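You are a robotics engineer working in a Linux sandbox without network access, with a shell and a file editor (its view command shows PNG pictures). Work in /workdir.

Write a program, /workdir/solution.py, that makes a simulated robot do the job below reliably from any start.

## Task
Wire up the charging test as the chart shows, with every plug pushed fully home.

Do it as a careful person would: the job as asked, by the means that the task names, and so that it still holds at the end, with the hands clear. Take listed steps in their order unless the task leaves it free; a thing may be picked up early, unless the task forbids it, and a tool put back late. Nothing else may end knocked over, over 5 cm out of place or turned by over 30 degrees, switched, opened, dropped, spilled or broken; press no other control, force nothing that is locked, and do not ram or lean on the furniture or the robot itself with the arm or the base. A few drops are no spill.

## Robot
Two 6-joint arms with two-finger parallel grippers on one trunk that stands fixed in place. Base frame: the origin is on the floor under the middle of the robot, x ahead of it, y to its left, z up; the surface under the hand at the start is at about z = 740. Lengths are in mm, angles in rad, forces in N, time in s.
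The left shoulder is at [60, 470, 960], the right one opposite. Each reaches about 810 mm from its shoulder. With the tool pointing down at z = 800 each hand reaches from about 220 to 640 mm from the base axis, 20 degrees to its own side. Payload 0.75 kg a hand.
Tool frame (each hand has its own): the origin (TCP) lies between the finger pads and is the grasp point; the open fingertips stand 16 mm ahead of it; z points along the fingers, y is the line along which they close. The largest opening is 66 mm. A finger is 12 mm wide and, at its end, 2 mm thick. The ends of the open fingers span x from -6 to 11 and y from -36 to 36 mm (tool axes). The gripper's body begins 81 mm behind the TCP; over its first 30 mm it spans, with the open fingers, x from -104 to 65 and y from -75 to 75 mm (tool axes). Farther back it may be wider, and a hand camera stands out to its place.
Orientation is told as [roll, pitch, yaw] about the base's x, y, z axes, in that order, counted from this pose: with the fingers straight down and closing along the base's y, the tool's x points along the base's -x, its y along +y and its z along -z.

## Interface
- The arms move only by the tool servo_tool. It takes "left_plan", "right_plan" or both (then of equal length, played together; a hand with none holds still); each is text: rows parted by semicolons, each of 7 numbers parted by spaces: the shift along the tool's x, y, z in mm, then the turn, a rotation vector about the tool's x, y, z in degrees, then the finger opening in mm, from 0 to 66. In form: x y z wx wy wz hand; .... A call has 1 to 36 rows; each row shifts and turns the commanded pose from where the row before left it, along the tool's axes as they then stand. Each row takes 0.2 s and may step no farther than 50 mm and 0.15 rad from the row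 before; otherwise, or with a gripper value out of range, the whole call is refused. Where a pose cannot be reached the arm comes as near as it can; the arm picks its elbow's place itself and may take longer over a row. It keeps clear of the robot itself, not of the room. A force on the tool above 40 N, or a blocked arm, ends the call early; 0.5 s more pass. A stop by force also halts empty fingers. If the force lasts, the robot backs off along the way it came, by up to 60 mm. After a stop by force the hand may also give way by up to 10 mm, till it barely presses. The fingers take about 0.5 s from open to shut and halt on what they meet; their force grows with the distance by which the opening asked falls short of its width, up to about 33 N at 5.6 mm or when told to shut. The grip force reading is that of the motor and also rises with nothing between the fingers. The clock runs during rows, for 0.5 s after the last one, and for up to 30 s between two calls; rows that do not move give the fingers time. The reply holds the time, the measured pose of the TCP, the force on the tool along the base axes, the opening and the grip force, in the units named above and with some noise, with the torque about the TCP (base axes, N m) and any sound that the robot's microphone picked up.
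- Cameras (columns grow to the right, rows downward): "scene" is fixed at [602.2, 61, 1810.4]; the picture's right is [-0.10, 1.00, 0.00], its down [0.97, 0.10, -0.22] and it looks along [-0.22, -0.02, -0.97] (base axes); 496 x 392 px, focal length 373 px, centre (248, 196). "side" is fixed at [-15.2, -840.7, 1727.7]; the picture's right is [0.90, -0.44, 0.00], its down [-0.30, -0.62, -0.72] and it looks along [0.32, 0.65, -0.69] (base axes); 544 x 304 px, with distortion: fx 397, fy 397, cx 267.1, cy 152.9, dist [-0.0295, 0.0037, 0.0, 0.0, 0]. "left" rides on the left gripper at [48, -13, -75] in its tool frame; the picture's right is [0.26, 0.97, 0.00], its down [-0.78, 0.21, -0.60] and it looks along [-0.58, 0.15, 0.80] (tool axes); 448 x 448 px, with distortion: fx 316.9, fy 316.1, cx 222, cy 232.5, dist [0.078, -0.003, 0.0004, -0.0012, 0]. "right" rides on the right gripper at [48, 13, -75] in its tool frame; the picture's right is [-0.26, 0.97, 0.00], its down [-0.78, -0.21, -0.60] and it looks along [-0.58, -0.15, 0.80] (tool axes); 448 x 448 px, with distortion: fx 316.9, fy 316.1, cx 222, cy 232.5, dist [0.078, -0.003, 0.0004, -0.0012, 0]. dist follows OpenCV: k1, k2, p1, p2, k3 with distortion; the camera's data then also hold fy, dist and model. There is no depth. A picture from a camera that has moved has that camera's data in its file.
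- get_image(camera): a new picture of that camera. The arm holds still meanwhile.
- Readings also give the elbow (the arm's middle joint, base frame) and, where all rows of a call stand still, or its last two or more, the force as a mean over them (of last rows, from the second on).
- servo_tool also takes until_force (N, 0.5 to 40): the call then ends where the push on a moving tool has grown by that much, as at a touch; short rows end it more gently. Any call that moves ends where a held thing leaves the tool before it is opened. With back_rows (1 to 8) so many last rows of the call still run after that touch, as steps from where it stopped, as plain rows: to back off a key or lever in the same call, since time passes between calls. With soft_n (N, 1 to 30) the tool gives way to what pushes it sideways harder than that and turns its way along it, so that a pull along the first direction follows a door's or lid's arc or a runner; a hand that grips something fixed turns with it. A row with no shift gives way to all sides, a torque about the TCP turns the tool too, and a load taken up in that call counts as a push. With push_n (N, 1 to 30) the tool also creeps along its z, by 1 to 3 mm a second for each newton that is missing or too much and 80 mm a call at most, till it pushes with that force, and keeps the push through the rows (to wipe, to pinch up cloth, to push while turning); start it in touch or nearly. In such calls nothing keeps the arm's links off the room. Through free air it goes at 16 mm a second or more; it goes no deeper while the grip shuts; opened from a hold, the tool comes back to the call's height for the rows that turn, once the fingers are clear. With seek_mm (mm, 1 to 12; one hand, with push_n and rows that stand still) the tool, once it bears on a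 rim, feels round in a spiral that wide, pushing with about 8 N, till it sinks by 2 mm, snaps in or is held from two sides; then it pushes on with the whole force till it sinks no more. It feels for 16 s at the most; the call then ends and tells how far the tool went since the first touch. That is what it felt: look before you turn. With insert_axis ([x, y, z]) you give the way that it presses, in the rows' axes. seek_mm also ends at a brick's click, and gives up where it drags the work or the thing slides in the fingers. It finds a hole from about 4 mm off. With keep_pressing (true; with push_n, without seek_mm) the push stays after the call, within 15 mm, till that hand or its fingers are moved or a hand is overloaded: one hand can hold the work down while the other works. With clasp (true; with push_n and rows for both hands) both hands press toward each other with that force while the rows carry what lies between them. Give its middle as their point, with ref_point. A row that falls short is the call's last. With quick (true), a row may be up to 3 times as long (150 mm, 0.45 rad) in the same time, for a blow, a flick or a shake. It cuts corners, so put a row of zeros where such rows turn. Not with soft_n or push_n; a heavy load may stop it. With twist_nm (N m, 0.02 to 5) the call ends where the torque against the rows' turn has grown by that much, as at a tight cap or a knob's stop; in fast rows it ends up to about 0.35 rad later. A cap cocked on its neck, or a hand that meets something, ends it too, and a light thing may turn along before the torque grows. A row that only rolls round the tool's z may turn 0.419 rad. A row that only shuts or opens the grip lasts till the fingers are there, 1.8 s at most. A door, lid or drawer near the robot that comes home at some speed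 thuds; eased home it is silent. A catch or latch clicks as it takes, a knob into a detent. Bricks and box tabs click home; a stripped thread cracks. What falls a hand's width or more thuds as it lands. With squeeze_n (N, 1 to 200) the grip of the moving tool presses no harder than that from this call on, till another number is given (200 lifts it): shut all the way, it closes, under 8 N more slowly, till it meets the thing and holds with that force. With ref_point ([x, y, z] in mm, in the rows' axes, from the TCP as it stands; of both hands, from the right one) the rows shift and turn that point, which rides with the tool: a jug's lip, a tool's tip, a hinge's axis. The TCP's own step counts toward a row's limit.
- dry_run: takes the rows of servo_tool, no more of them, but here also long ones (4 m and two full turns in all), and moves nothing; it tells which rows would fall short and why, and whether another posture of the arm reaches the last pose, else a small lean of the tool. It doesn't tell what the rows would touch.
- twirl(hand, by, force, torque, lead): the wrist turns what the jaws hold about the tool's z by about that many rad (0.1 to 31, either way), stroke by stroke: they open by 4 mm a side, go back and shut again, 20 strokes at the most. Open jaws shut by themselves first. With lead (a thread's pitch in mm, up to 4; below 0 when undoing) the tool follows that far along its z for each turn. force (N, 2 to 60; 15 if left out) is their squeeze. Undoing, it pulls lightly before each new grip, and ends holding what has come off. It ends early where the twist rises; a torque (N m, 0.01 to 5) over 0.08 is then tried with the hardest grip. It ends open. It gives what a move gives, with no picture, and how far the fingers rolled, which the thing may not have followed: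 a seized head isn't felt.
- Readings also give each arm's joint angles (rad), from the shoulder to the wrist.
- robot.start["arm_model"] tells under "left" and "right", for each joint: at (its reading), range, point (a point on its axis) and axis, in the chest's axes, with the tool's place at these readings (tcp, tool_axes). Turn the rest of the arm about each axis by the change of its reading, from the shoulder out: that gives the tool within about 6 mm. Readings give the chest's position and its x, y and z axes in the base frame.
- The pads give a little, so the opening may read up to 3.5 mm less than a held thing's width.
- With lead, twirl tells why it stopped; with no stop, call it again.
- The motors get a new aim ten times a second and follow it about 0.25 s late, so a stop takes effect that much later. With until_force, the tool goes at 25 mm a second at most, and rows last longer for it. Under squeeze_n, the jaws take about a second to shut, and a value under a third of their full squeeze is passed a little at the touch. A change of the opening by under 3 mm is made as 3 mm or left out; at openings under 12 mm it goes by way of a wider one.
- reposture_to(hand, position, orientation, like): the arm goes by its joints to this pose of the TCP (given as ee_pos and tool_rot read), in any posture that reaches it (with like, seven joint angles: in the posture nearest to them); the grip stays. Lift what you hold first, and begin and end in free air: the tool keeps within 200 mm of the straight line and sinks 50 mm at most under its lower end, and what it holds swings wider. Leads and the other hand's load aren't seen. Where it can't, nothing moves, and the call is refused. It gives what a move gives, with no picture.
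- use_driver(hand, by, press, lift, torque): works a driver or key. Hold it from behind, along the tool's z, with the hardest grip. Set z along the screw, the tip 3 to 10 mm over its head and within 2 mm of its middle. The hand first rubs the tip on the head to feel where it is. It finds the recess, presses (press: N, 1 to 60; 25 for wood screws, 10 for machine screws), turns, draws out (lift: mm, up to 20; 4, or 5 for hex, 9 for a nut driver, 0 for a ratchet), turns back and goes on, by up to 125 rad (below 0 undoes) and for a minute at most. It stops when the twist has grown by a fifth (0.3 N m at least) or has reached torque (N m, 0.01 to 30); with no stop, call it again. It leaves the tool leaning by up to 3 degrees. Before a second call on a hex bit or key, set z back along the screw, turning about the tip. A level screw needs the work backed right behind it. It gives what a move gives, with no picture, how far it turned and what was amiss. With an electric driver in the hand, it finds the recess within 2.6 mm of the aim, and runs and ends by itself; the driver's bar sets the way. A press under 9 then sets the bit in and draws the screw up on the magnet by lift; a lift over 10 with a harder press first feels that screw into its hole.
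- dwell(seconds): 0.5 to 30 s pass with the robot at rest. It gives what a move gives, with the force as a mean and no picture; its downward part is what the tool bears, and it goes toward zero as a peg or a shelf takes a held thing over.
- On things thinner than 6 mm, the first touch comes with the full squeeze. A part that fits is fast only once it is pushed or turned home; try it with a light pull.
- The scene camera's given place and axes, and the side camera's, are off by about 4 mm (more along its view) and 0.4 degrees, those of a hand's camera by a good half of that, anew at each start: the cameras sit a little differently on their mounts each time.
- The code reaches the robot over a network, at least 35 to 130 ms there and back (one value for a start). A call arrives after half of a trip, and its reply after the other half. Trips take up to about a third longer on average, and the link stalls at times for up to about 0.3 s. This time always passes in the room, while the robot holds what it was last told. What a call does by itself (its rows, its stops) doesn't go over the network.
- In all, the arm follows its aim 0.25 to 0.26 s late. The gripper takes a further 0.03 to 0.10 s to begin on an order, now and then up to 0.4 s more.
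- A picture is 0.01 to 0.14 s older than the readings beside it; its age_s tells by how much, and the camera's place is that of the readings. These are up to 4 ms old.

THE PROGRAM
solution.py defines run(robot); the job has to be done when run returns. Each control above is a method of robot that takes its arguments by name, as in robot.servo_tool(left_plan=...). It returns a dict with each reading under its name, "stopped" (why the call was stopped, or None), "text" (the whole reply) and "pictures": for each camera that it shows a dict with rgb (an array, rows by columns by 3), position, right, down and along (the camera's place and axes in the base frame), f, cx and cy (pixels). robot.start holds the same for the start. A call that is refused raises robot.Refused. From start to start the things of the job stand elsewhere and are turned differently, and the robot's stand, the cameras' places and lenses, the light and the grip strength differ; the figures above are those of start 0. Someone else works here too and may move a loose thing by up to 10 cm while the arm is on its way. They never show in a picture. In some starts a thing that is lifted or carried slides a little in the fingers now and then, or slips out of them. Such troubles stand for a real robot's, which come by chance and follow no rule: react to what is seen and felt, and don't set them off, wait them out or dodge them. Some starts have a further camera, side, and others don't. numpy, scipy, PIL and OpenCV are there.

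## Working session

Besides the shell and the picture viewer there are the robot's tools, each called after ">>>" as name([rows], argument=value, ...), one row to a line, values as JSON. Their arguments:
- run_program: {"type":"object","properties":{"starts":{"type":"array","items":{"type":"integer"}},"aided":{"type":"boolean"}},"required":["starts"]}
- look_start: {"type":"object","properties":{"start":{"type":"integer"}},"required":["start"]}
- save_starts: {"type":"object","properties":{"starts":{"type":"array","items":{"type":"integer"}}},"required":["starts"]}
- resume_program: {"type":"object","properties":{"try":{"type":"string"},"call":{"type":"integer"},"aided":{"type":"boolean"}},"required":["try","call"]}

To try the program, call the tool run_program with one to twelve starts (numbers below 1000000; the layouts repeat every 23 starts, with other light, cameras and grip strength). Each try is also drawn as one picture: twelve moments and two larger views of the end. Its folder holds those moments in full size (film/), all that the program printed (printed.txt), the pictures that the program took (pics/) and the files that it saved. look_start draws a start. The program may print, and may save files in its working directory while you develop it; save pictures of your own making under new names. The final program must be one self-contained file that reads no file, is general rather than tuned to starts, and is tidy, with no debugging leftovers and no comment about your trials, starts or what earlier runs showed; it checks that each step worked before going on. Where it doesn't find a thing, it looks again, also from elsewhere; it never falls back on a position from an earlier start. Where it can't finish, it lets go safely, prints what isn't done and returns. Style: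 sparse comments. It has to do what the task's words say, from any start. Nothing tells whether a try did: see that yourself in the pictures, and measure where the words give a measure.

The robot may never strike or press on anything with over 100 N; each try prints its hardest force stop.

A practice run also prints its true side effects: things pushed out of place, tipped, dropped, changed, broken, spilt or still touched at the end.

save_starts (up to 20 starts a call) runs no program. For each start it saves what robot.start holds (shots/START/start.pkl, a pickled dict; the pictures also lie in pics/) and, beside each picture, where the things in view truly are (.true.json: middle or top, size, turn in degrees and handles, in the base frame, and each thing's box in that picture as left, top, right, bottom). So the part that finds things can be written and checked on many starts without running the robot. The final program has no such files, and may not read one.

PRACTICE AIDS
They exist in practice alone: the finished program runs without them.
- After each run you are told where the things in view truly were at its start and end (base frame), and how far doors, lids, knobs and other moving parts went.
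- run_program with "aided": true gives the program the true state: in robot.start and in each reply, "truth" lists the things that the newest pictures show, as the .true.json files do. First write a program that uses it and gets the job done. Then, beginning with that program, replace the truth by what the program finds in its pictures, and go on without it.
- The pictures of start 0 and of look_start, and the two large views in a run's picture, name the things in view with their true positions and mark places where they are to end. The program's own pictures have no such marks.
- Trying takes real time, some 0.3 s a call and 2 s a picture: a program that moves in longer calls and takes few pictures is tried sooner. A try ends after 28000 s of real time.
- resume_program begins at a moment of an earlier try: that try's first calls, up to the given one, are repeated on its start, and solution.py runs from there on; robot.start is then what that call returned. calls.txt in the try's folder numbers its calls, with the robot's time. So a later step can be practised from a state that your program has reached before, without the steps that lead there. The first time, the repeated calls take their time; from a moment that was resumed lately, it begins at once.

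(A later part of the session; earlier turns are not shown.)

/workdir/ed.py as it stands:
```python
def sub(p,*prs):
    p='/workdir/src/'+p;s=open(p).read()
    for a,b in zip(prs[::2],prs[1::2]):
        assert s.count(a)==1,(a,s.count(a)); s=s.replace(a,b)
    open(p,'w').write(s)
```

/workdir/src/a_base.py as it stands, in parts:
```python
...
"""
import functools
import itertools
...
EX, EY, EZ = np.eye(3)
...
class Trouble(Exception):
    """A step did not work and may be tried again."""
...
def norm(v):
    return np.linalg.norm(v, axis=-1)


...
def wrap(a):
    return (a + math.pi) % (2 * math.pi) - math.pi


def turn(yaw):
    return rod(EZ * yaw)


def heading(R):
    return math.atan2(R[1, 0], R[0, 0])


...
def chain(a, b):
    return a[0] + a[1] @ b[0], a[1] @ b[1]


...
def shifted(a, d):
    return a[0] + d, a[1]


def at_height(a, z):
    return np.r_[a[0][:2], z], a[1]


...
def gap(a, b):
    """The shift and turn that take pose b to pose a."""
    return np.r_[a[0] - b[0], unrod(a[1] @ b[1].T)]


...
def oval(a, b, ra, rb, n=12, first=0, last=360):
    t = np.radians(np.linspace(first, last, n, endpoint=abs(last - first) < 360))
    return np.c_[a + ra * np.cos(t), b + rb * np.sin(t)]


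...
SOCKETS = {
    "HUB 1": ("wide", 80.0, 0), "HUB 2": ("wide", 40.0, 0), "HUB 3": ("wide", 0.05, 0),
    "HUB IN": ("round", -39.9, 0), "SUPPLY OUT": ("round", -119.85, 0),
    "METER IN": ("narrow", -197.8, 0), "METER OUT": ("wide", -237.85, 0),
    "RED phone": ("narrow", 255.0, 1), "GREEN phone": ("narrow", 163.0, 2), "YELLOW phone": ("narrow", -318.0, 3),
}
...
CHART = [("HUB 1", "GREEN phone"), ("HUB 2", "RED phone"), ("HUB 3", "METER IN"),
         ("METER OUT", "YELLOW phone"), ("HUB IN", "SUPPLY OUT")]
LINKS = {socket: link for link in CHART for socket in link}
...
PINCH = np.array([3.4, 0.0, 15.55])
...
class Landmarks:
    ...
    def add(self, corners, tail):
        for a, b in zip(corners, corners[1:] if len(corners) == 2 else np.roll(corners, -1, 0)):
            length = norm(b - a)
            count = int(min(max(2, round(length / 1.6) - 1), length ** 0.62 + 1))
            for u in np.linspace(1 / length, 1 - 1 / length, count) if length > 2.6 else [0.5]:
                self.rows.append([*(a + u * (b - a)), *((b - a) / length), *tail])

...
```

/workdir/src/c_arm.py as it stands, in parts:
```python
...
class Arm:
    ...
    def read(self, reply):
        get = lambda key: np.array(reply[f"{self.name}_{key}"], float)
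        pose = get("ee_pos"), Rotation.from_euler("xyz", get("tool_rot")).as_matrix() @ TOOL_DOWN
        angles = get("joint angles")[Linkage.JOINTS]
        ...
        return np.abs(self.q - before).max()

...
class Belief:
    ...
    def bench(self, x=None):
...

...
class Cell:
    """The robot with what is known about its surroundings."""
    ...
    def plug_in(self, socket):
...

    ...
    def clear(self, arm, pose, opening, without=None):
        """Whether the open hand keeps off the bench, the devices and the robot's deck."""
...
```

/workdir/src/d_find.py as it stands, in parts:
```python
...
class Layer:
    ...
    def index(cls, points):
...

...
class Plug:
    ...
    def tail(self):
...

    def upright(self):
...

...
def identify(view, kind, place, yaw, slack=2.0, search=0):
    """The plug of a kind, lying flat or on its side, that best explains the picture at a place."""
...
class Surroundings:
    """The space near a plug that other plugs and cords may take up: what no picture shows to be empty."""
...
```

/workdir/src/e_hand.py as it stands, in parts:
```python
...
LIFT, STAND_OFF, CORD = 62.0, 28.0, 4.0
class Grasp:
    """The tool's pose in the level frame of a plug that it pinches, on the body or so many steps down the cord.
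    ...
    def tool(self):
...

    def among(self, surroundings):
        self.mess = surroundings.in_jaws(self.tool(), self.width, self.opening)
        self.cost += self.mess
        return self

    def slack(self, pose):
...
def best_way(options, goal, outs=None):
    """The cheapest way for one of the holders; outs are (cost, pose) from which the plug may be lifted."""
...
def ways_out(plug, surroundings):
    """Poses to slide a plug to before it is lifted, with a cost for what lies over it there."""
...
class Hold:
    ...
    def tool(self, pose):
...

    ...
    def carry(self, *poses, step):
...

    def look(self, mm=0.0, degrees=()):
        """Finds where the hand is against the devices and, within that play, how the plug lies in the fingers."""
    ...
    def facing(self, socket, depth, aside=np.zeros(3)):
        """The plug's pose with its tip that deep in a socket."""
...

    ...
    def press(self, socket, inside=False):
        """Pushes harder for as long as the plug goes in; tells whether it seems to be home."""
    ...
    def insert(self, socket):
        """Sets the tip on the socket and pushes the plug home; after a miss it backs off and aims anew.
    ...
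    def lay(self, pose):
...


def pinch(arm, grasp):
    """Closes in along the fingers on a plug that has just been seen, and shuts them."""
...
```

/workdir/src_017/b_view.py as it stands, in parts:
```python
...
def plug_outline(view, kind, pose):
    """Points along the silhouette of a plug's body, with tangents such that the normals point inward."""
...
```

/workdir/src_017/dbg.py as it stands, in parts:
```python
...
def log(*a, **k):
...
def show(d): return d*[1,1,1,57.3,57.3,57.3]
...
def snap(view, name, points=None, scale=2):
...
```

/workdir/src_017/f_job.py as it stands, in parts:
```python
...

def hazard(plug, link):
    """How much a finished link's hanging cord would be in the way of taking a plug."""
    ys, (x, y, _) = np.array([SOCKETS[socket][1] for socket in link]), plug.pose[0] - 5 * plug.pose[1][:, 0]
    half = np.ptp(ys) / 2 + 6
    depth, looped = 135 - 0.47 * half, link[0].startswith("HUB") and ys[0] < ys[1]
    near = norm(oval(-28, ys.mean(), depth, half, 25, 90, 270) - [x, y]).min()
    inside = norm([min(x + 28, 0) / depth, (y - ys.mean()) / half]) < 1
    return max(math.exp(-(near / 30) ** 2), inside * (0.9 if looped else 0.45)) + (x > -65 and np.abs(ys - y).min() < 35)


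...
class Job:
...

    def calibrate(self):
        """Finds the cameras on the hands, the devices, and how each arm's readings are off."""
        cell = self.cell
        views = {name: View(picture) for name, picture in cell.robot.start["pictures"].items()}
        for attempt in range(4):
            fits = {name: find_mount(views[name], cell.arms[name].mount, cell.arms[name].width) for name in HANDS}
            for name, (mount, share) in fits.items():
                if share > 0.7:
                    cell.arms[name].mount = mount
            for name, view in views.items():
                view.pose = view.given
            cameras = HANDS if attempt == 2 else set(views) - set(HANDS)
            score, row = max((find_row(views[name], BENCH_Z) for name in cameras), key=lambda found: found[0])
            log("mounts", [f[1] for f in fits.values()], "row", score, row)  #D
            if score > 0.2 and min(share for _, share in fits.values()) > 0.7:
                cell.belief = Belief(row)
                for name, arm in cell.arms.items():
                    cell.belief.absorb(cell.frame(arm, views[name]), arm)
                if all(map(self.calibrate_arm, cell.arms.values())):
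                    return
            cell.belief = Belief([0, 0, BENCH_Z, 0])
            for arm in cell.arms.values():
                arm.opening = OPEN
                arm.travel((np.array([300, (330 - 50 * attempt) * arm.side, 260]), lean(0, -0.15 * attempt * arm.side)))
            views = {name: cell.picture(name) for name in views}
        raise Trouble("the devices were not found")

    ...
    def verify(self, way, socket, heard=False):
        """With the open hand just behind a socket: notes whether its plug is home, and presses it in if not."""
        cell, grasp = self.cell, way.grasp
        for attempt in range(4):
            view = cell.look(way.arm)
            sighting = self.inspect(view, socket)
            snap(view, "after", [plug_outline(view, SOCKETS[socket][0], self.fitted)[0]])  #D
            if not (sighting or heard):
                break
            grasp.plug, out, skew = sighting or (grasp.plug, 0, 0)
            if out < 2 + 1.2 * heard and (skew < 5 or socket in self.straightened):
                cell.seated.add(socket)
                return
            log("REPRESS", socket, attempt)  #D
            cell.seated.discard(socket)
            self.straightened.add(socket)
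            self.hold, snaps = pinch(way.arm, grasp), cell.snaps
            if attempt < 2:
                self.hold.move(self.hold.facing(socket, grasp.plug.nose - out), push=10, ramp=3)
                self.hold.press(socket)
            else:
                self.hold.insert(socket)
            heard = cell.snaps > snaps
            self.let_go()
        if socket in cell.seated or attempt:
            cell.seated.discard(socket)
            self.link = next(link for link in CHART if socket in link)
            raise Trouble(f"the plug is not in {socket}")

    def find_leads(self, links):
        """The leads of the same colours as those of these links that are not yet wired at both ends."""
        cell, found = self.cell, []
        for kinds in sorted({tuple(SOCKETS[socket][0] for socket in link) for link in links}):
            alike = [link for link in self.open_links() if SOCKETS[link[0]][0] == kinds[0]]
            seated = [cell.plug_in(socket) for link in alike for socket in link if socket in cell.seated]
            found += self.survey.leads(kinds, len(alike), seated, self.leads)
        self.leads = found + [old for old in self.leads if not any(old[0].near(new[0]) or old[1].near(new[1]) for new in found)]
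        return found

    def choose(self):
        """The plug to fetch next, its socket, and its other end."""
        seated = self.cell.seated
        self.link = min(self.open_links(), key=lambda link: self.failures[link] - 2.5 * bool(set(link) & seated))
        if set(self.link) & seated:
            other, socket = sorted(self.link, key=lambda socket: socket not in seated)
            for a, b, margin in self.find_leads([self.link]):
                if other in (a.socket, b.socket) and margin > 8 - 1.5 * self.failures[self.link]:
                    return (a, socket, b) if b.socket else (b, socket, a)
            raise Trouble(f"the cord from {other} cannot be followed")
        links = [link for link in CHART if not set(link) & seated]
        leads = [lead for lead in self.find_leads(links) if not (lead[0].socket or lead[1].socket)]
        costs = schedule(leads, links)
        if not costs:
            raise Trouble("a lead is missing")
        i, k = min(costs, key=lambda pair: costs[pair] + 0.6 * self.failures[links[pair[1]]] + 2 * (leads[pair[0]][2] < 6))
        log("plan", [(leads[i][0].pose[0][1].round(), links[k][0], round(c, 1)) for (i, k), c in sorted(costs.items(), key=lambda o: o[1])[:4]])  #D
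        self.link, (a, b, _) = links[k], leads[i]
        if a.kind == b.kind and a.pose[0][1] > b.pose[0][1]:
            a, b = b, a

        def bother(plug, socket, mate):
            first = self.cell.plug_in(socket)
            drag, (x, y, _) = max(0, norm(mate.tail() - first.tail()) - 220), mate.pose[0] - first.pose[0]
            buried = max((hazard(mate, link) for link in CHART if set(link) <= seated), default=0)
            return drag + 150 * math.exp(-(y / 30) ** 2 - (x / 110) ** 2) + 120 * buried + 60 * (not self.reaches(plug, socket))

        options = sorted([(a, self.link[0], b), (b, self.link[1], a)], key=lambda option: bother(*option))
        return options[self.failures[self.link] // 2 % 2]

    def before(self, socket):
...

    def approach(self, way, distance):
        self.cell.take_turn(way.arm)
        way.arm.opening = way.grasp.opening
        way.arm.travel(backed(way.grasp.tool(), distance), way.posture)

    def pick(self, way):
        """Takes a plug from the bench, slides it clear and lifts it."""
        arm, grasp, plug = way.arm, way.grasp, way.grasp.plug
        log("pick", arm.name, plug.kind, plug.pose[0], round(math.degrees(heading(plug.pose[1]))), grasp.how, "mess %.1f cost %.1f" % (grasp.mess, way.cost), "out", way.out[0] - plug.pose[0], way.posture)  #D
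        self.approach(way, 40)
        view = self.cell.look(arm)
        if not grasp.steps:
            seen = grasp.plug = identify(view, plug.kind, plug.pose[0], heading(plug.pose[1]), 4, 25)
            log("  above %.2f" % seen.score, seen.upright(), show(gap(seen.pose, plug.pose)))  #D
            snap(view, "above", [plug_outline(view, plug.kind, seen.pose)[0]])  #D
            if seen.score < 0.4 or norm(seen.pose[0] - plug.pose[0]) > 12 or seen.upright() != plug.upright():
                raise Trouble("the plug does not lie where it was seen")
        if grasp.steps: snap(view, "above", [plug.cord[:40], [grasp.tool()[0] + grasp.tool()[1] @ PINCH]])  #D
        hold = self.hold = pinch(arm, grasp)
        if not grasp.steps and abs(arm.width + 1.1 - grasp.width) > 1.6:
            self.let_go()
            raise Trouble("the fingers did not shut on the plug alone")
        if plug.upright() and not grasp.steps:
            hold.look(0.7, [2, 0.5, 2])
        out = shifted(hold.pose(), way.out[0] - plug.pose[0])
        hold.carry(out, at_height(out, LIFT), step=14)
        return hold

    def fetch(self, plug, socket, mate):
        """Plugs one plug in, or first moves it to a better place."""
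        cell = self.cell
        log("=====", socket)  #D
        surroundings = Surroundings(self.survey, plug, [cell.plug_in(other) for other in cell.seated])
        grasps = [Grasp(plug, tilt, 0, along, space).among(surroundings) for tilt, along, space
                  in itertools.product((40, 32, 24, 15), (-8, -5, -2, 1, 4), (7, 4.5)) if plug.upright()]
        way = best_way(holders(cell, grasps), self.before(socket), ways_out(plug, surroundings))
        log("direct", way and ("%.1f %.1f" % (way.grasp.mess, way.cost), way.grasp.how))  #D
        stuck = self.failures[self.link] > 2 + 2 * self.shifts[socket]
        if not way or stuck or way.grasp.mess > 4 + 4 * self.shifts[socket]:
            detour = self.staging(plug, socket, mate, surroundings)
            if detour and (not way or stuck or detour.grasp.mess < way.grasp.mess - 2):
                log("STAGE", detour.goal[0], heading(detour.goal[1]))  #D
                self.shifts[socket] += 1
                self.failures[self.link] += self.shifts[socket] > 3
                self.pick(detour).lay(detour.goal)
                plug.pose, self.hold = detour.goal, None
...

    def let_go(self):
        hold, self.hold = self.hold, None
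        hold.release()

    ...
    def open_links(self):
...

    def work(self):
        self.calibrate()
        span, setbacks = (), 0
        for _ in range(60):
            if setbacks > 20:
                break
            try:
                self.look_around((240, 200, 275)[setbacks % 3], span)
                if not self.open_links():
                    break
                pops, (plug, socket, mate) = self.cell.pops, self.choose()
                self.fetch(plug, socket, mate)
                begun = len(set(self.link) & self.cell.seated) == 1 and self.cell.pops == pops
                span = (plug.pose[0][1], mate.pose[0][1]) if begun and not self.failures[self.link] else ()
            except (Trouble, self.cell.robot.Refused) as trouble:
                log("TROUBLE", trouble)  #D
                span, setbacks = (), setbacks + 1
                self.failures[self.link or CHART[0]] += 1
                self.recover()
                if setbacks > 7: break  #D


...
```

```bash
cd /workdir && python3 - <<'E'
from ed import sub
s=open('src/f_job.py').read()
a=s.index('def hazard(');b=s.index('    def calibrate(self):')
s=s[:a]+'''EXTRA_MOVE = 4.0


def twisted(link):
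    """Whether a lead's ends have to change sides for this link, which puts a loop into its cord."""
    return SOCKETS[link[0]][1] < SOCKETS[link[1]][1]


def hazard(plug, link):
    """How much a finished link's hanging cord would be in the way of taking a plug."""
    ys, (x, y, _) = np.array([SOCKETS[socket][1] for socket in link]), plug.pose[0] - 5 * plug.pose[1][:, 0]
    half = np.ptp(ys) / 2 + 6
    depth = 135 - 0.47 * half
    near = norm(oval(-28, ys.mean(), depth, half, 25, 90, 270) - [x, y]).min()
    inside = norm([min(x + 28, 0) / depth, (y - ys.mean()) / half]) < 1
    return max(math.exp(-(near / 30) ** 2), 0.8 * inside) + (x > -65 and np.abs(ys - y).min() < 35)


def strain(plug, socket, mate):
    """How likely a lead is to roll a loose end over, because its ends lie the wrong way round."""
    crossing = mate.pose[0][1] - plug.pose[0][1] + 45 * (heading(mate.pose[1]) - heading(plug.pose[1]))
    return (np.clip(30 + crossing * (1 - 2 * LINKS[socket].index(socket)), 0, 160) / 36) ** 2


def schedule(leads, links):
    """For each lead and link that may come first: the least tangling to be expected, and the order that gives it."""
    places = [np.mean([plug.pose[0][1] for plug in lead]) for lead in leads]
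    middles = [np.mean([SOCKETS[socket][1] for socket in link]) for link in links]
    lateness = [twisted(link) * abs(SOCKETS[link[0]][1] - SOCKETS[link[1]][1]) for link in links]

    def trouble(i, k, loose, empty):
        low, high = sorted([places[i], middles[k]])
        return (high - low) / 250 + 2 * sum(lateness[m] < lateness[k] for m in empty) + \\
            sum(0.4 * (low < places[j] < high) + hazard(leads[j][0], links[k]) + hazard(leads[j][1], links[k]) for j in loose)

    @functools.lru_cache(None)
    def options(loose, empty):
        found = []
        for i, k in itertools.product(loose, empty):
            if leads[i][0].kind == SOCKETS[links[k][0]][0]:
                cost, order = min(options(loose - {i}, empty - {k}), default=(0, ()))
                found.append((cost + trouble(i, k, loose - {i}, empty - {k}), ((i, k), *order)))
        return found

    return options(frozenset(range(len(leads))), frozenset(range(len(links))))


class Planner:
    """Weighs up the moves of one loose plug: into its socket, or first to a better place on the bench."""

    def __init__(self, job, plug, socket):
        self.job, self.cell, self.plug, self.socket = job, job.cell, plug, socket
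        self.other = next(other for other in LINKS[socket] if other != socket)
        self.finished = [link for link in CHART if set(link) <= self.cell.seated]
        self.surroundings = Surroundings(job.survey, plug, [self.cell.plug_in(name) for name in self.cell.seated])
        self.outs = ways_out(plug, self.surroundings)
        self.stranded = not (plug.mate.socket or self.reaches(plug.mate, self.other))

    def before(self, socket):
        return shifted(self.cell.plug_in(socket).pose, -EX * 6)

    def reaches(self, plug, socket):
        return plug.upright() and bool(best_way(holders(self.cell, [Grasp(plug, 40), Grasp(plug, 24)]), self.before(socket)))

    def buried(self, plug):
        return max((hazard(plug, link) for link in self.finished), default=0)

    def bother(self, socket, loose):
        """Trouble to be expected from plugging one end in while the other lies loose there."""
        first = self.cell.plug_in(socket)
        drag, (x, y, _) = max(0, norm(loose.tail() - first.tail()) - 220), loose.pose[0] - first.pose[0]
        return drag / 60 + 4 * math.exp(-(y / 30) ** 2 - (x / 110) ** 2) + strain(first, socket, loose) + 4 * self.buried(loose)

    def holders(self, grasps):
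        for grasp in grasps:
            grasp.among(self.surroundings)
            grasp.cost += 4 * sum(norm(grasp.tool()[0] - place) < 6 for place in self.job.botched)
        return holders(self.cell, grasps)

    def direct(self):
        """The cost and the way of plugging in now."""
        grasps = [Grasp(self.plug, tilt, 0, along, space) for tilt, along, space
                  in itertools.product((40, 32, 24, 15), (-8, -5, -2, 1, 4), (7, 4.5)) if self.plug.upright()]
        way = best_way(self.holders(grasps), self.before(self.socket), self.outs)
        if not way:
            return math.inf, None
        later = 0 if self.plug.mate.socket else self.bother(self.socket, self.plug.mate) + 1.5 * EXTRA_MOVE * self.stranded
        return way.cost + later + 3 * self.job.tries[self.socket, True], way

    def spots(self, coming):
        """Places on the bench for the plug, with what they cost apart from reach."""
        plug, mate, spots = self.plug, self.plug.mate, []
        for x, y, yaw in itertools.product(range(-80, -221, -20), range(-420, 421, 30), (0, -0.6, 0.6)):
            spot = Plug(plug.kind, (np.array([x, y, plug.half[2]]), turn(yaw)))
            if norm(spot.pose[0] - plug.pose[0]) > 35 and (norm(spot.tail() - mate.tail()) < 215 or not mate.socket):
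                spots.append(spot)
        mate_first = 0 if mate.socket else EXTRA_MOVE * self.stranded
        own_first = 0 if mate.socket else self.bother(self.socket, mate) + 1.5 * EXTRA_MOVE * self.stranded
        for spot, litter in zip(spots, self.job.survey.litter(plug, [spot.pose for spot in spots])):
            yaw, place = heading(spot.pose[1]), spot.pose[0]
            cost = 0.006 * norm(place - plug.pose[0]) + 0.004 * norm(place - self.before(self.socket)[0]) + 0.018 * litter
            cost += 0.6 * abs(yaw) + 0.3 * abs(wrap(yaw - heading(plug.pose[1]))) + strain(spot, self.socket, mate)
            cost += max(0, norm(spot.tail() - mate.tail()) - 220) / 60 + 6 * self.buried(spot) + 8 * sum(hazard(spot, link) for link in coming)
            yield cost + (0 if mate.socket else min(own_first, mate_first + self.bother(self.other, spot))), spot

    def staged(self, limit=math.inf, coming=()):
        """The cost and the way of laying the plug down elsewhere, off the cords of finished and coming links."""
        plug, shifts = self.plug, self.job.tries[self.socket, False]
        base, best = EXTRA_MOVE + 3 * shifts, None
        if base + 1 >= limit:
            return math.inf, None
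        roll = 0 if plug.upright() else (0.6, -0.6)[shifts % 2]
        grasps = [Grasp(plug, *how, roll=roll) for how in itertools.product((40, 24, 10, -10), (0, 1), (-9, -2, 5), (7, 4.5))]
        grasps += [Grasp(plug, tilt, flip, 0, 5.5, steps) for tilt, flip, steps
                   in itertools.product((40, 20, 0), (0, 1), range(6, 40, 3))]
        options = self.holders(grasps)[:36]
        for cost, spot in sorted(self.spots(coming), key=lambda option: option[0])[:300 if options else 0]:
            cost += base
            if cost + options[0][1].cost < limit:
                cost += EXTRA_MOVE * sum(not self.reaches(Plug(plug.kind, shifted(spot.pose, EY * d)), self.socket) for d in (20, -20))
                pose = at_height(spot.pose, plug.pose[0][2])
                way = best_way([option for option in options if cost + option[1].cost < limit], pose, self.outs)
                if way and cost + way.cost < limit:
                    best, limit = way, cost + way.cost
        return limit if best else math.inf, best


class Job:
    def __init__(self, robot):
        self.cell, self.hold, self.survey, self.link = Cell(robot), None, None, None
        self.stations, self.leads, self.tried, self.straightened = {}, [], set(), set()
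        self.failures, self.tries, self.botched, self.closer = collections.Counter(), collections.Counter(), [], []

'''+s[b:]
a=s.index('    def find_leads(');b=s.index('    def approach(')
s=s[:a]+'''    def find_leads(self, links):
        """The leads of the same colours as those of these links that are not yet wired at both ends."""
        cell, found = self.cell, []
        for kinds in sorted({tuple(SOCKETS[socket][0] for socket in link) for link in links}):
            alike = [link for link in self.open_links() if SOCKETS[link[0]][0] == kinds[0]]
            seated = [cell.plug_in(socket) for link in alike for socket in link if socket in cell.seated]
            found += self.survey.leads(kinds, len(alike), seated, self.leads, self.closer)
        sure = [(a, b) for a, b, margin in found if margin > 8]
        self.leads = sure + [old for old in self.leads if not any(a.near(b) for a in old for b in itertools.chain(*sure))]
        return found

    def next_plugs(self):
        """The loose ends of the link that is due, and those of other leads that lie where its cord will hang."""
        seated = self.cell.seated
        self.link = min(self.open_links(), key=lambda link: self.failures[link] - 2.5 * bool(set(link) & seated))
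        if set(self.link) & seated:
            other, socket = sorted(self.link, key=lambda socket: socket not in seated)
            for a, b, margin in self.find_leads([self.link]):
                if other in (a.socket, b.socket) and margin > max(8 - 1.5 * self.failures[self.link], 2):
                    return [(a if b.socket else b, socket)], []
            raise Trouble(f"the cord from {other} cannot be followed")
        links = [link for link in CHART if not set(link) & seated]
        found = [lead for lead in self.find_leads(links) if not (lead[0].socket or lead[1].socket)]
        leads = [(b, a) if a.kind == b.kind and strain(b, "HUB IN", a) < strain(a, "HUB IN", b) else (a, b) for a, b, _ in found]
        plans = [(cost + 0.6 * self.failures[links[order[0][1]]] + 3 * (found[order[0][0]][2] < 8), order)
                 for cost, order in schedule(leads, links)]
        if not plans:
            raise Trouble("a lead is missing")
        log("plan", [(round(c, 1), [(int(leads[i][0].pose[0][1]), links[k][0]) for i, k in o]) for c, o in sorted(plans)[:2]])  #D
        ends = [end for i, k in min(plans)[1] for end in zip(leads[i], links[k])]
        self.link = LINKS[ends[0][1]]
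        return ends[:2], [(plug, socket) for plug, socket in ends[2:] if hazard(plug, self.link) > 0.5]

    def choose(self):
        """The next move: its way, the socket that the plug is meant for, and whether it goes in now."""
        ends, obstacles = self.next_plugs()
        for plug, socket in obstacles:
            cost, way = Planner(self, plug, socket).staged(coming=[self.link])
            log("evict", socket, plug.pose[0], "%.1f" % cost, way and (way.goal[0], way.cost))  #D
            if way and self.tries[socket, False] < 2 and way.cost < 14 and hazard(Plug(plug.kind, way.goal), self.link) < 0.4:
                return way, socket, False
        planners = [Planner(self, plug, socket) for plug, socket in ends]
        options = [(*planner.direct(), planner.socket, True) for planner in planners]
        for planner in planners:
            options.append((*planner.staged(min(option[0] for option in options)), planner.socket, False))
        log("options", [(o[2], o[3], round(o[0], 1), round(o[1].cost, 1)) for o in options if o[1]])  #D
        _, way, socket, home = min(options, key=lambda option: option[0])
        if not way:
            raise Trouble("the plug is out of reach")
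        return way, socket, home

'''+s[b:]
a=s.index('    def pick(');b=s.index('    def let_go(')
s=s[:a]+'''    def pick(self, way):
        """Takes a plug from the bench, slides it clear and lifts it."""
        arm, grasp, plug = way.arm, way.grasp, way.grasp.plug
        log("pick", arm.name, plug.kind, plug.pose[0], round(math.degrees(heading(plug.pose[1]))), grasp.how, "mess %.1f cost %.1f" % (grasp.mess, way.cost), "out", way.out[0] - plug.pose[0], way.posture)  #D
        self.botched.append(grasp.tool()[0])
        self.approach(way, 40)
        view = self.cell.look(arm)
        if not grasp.steps:
            seen = grasp.plug = identify(view, plug.kind, plug.pose[0], heading(plug.pose[1]), 4, 25)
            log("  above %.2f" % seen.score, seen.upright(), show(gap(seen.pose, plug.pose)))  #D
            snap(view, "above", [plug_outline(view, plug.kind, seen.pose)[0]])  #D
            if seen.score < 0.4 or norm(seen.pose[0] - plug.pose[0]) > 12 or seen.upright() != plug.upright():
                self.closer.append((plug, seen if seen.score > 0.6 and seen.near(plug) else Plug(plug.kind, plug.pose, 0.1)))
                raise Trouble("the plug does not lie where it was seen")
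        if grasp.steps: snap(view, "above", [plug.cord[:40], [grasp.tool()[0] + grasp.tool()[1] @ PINCH]])  #D
        self.closer.clear()
        hold = self.hold = pinch(arm, grasp)
        if not grasp.steps and abs(arm.width + 1.1 - grasp.width) > 1.6:
            self.let_go()
            raise Trouble("the fingers did not shut on the plug alone")
        if plug.upright() and not grasp.steps:
            hold.look(0.7, [2, 0.5, 2])
        out = shifted(hold.pose(), way.out[0] - plug.pose[0])
        hold.carry(out, at_height(out, LIFT), step=14)
        self.botched.clear()
        return hold

    def fetch(self, way, socket, home):
        """Plugs one plug in, or else moves it to a better place."""
        cell, plug = self.cell, way.grasp.plug
        log("=====" if home else "STAGE", socket, way.goal[0], heading(way.goal[1]))  #D
        self.tries[socket, home] += 1
        hold = self.pick(way)
        if not home:
            hold.lay(way.goal)
            plug.pose, self.hold, self.tries[socket, True] = way.goal, None, 0
            self.failures[self.link] += self.tries[socket, False] > 3
            return
        hold.carry(at_height(hold.facing(socket, -STAND_OFF), LIFT), step=25)
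        snaps = cell.snaps
        self.tried.add(socket)
        hold.insert(socket)
        self.let_go()
        plug.pose = cell.plug_in(socket).pose
        self.straightened.discard(socket)
        cell.seated.add(socket)
        self.verify(way, socket, cell.snaps > snaps)
        self.tries[socket, True] = self.tries[socket, False] = 0
        log("SEATED", socket)  #D

'''+s[b:]
open('src/f_job.py','w').write(s)
sub('f_job.py','''                pops, (plug, socket, mate) = self.cell.pops, self.choose()
                self.fetch(plug, socket, mate)
''','''                pops, (way, socket, home) = self.cell.pops, self.choose()
                plug = way.grasp.plug
                self.fetch(way, socket, home)
''','span = (plug.pose[0][1], mate.pose[0][1])','span = (plug.pose[0][1], plug.mate.pose[0][1])',
'self.hold.press(socket)','self.hold.press(socket, inside=True)',
'self.link = next(link for link in CHART if socket in link)','self.link = LINKS[socket]',
'self.failures[self.link or CHART[0]] += 1','self.failures[self.link] += 1')
sub('a_base.py','import functools','import collections\nimport functools')
sub('e_hand.py','        self.cost += self.mess\n        return self\n','        self.cost += 1.5 * self.mess\n')
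E
./mk.sh a_ b_ c_ d_ e_ f_; cat q6.py; cat t4.py | head -30; ls shots | tr '\n' ' '
```

```text
from off import *
import sys
class Stop(Exception): pass
ims=[]
for spec in sys.argv[1:]:
    run,*calls=spec.split(':');R=Rep(run)
    for i in map(int,calls):
        quiet();job=job_at(R,i);t0=time.time()
        S.log=lambda *a,**k:print('   ',*a) if not str(a[0]).startswith(('   cand','  lead')) else None
        print(run,i,sorted(job.cell.seated))
        def pick(way):
            print('    PICK',way.arm.name,way.grasp.plug.kind,way.grasp.plug.pose[0],way.grasp.how,'mess %.1f cost %.1f'%(way.grasp.mess,way.cost),'out',way.out[0]-way.grasp.plug.pose[0],'goal',way.goal[0],round(S.heading(way.goal[1]),1))
            plug=way.grasp.plug;sur=S.Surroundings(job.survey,plug,[job.cell.plug_in(s) for s in job.cell.seated])
            im=cloudpic(job,plug,sur,way);cv2.putText(im,'%s %d %.0f'%(run[-2:],i,way.grasp.mess),(3,16),0,.55,(0,0,255),2);ims.append(im)
            raise Stop
        job.pick=pick
        try:
            c=job.choose();t1=time.time();job.fetch(*c)
        except Stop: pass
        except S.Trouble as t: print('    TROUBLE',t)
        print('    time %.1f %.1f'%(t1-t0,time.time()-t1))
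if ims: sheet(ims,4)
from rep import *
import time
quiet()
ims=[]
for s in (0,3,5,10,16,19):
    R=Rep(f'013_start{s}');t=time.time()
    sv=S.Survey([S.Layer(seen(R,i),R.B.solids()) for i in pics(R)[6:]])
    S.log=lambda *a:print(*a) if 'lead' in a[0] else None
    sv.leads(['round','round'],1,[],[]);L=sv.leads(['wide','narrow'],4,[],[]);quiet();print('start',s,time.time()-t)
    ims+=[sv.picture]
sheet(ims,2);cv2.imwrite('v/m.jpg',cv2.resize(cv2.imread('v/m.jpg'),None,fx=.7,fy=.7,interpolation=cv2.INTER_AREA))
0 1 10 11 12 13 14 15 16 17 18 19 2 20 21 22 23 24 25 26 27 28 29 3 30 31 32 33 34 35 36 37 38 39 4 5 6 7 8 9 
```

```bash
cd /workdir; ls; wc -l src/*.py; cat mk.sh; cat st.sh; cat sh.sh
```

```text
cal1.py
cal2.py
cal3.py
cal4.py
dim.pkl
e1.py
e2.py
e3.py
ed.py
exp
fits.pkl
lay.py
lib0.py
mk.sh
mont.py
moves.pkl
off.py
pics
pv.py
q1.py
q10.py
q11.py
q12.py
q13.py
q14.py
q15.py
q2.py
q3.py
q4.py
q5.py
q6.py
q7.py
q8.py
q9.py
rep.py
runs
sh.sh
shots
solution.py
src
src_015
src_016
src_017
src_old
st.py
st.sh
start0
t1.py
t2.py
t3.py
t4.py
taps.py
tools.py
v
vis0.py
zoom.py
  225 src/a_base.py
  212 src/b_view.py
  438 src/c_arm.py
  333 src/d_find.py
   41 src/dbg.py
  254 src/e_hand.py
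  408 src/f_job.py
 1911 total
#!/bin/bash
cd /workdir; cat $(for f in "$@"; do echo src/$f*.py; done) src/dbg.py > solution.py; python3 -c "import solution"
#!/bin/bash
# st.sh run : compact status per start
for d in /workdir/runs/$1*; do echo "== $(basename $d)"; grep "SEATED\|TROUBLE\|STAGE\|REVISIT\|REPRESS\|REFUSED\|Error\|pop\|REPLY [^N]\|PHONE" $d/say.txt | sed 's/ phone//;s/REPLY None//;s/REPLY stopped.*/STOP/;s/\(REFUSED .\).*/\1/;s/\(STAGE\).*/\1/;s/\(PHONE .\).*/\1/;s/SEATED /+/' | tr '\n' ' '; echo; echo "taps $(grep -c 'tap aim' $d/say.txt)"; done
#!/bin/bash
# sh.sh run start from to
awk -v a=$3 -v b=$4 -F'[][]' '$2+0>=a && $2+0<=b' runs/$1*_start$2/say.txt | sed 's/np.float64//g;s/array//g;s/  */ /g;s/\[ /[/g' | grep -v "${5:-candidate}" | cut -c1-${W:-170}
```

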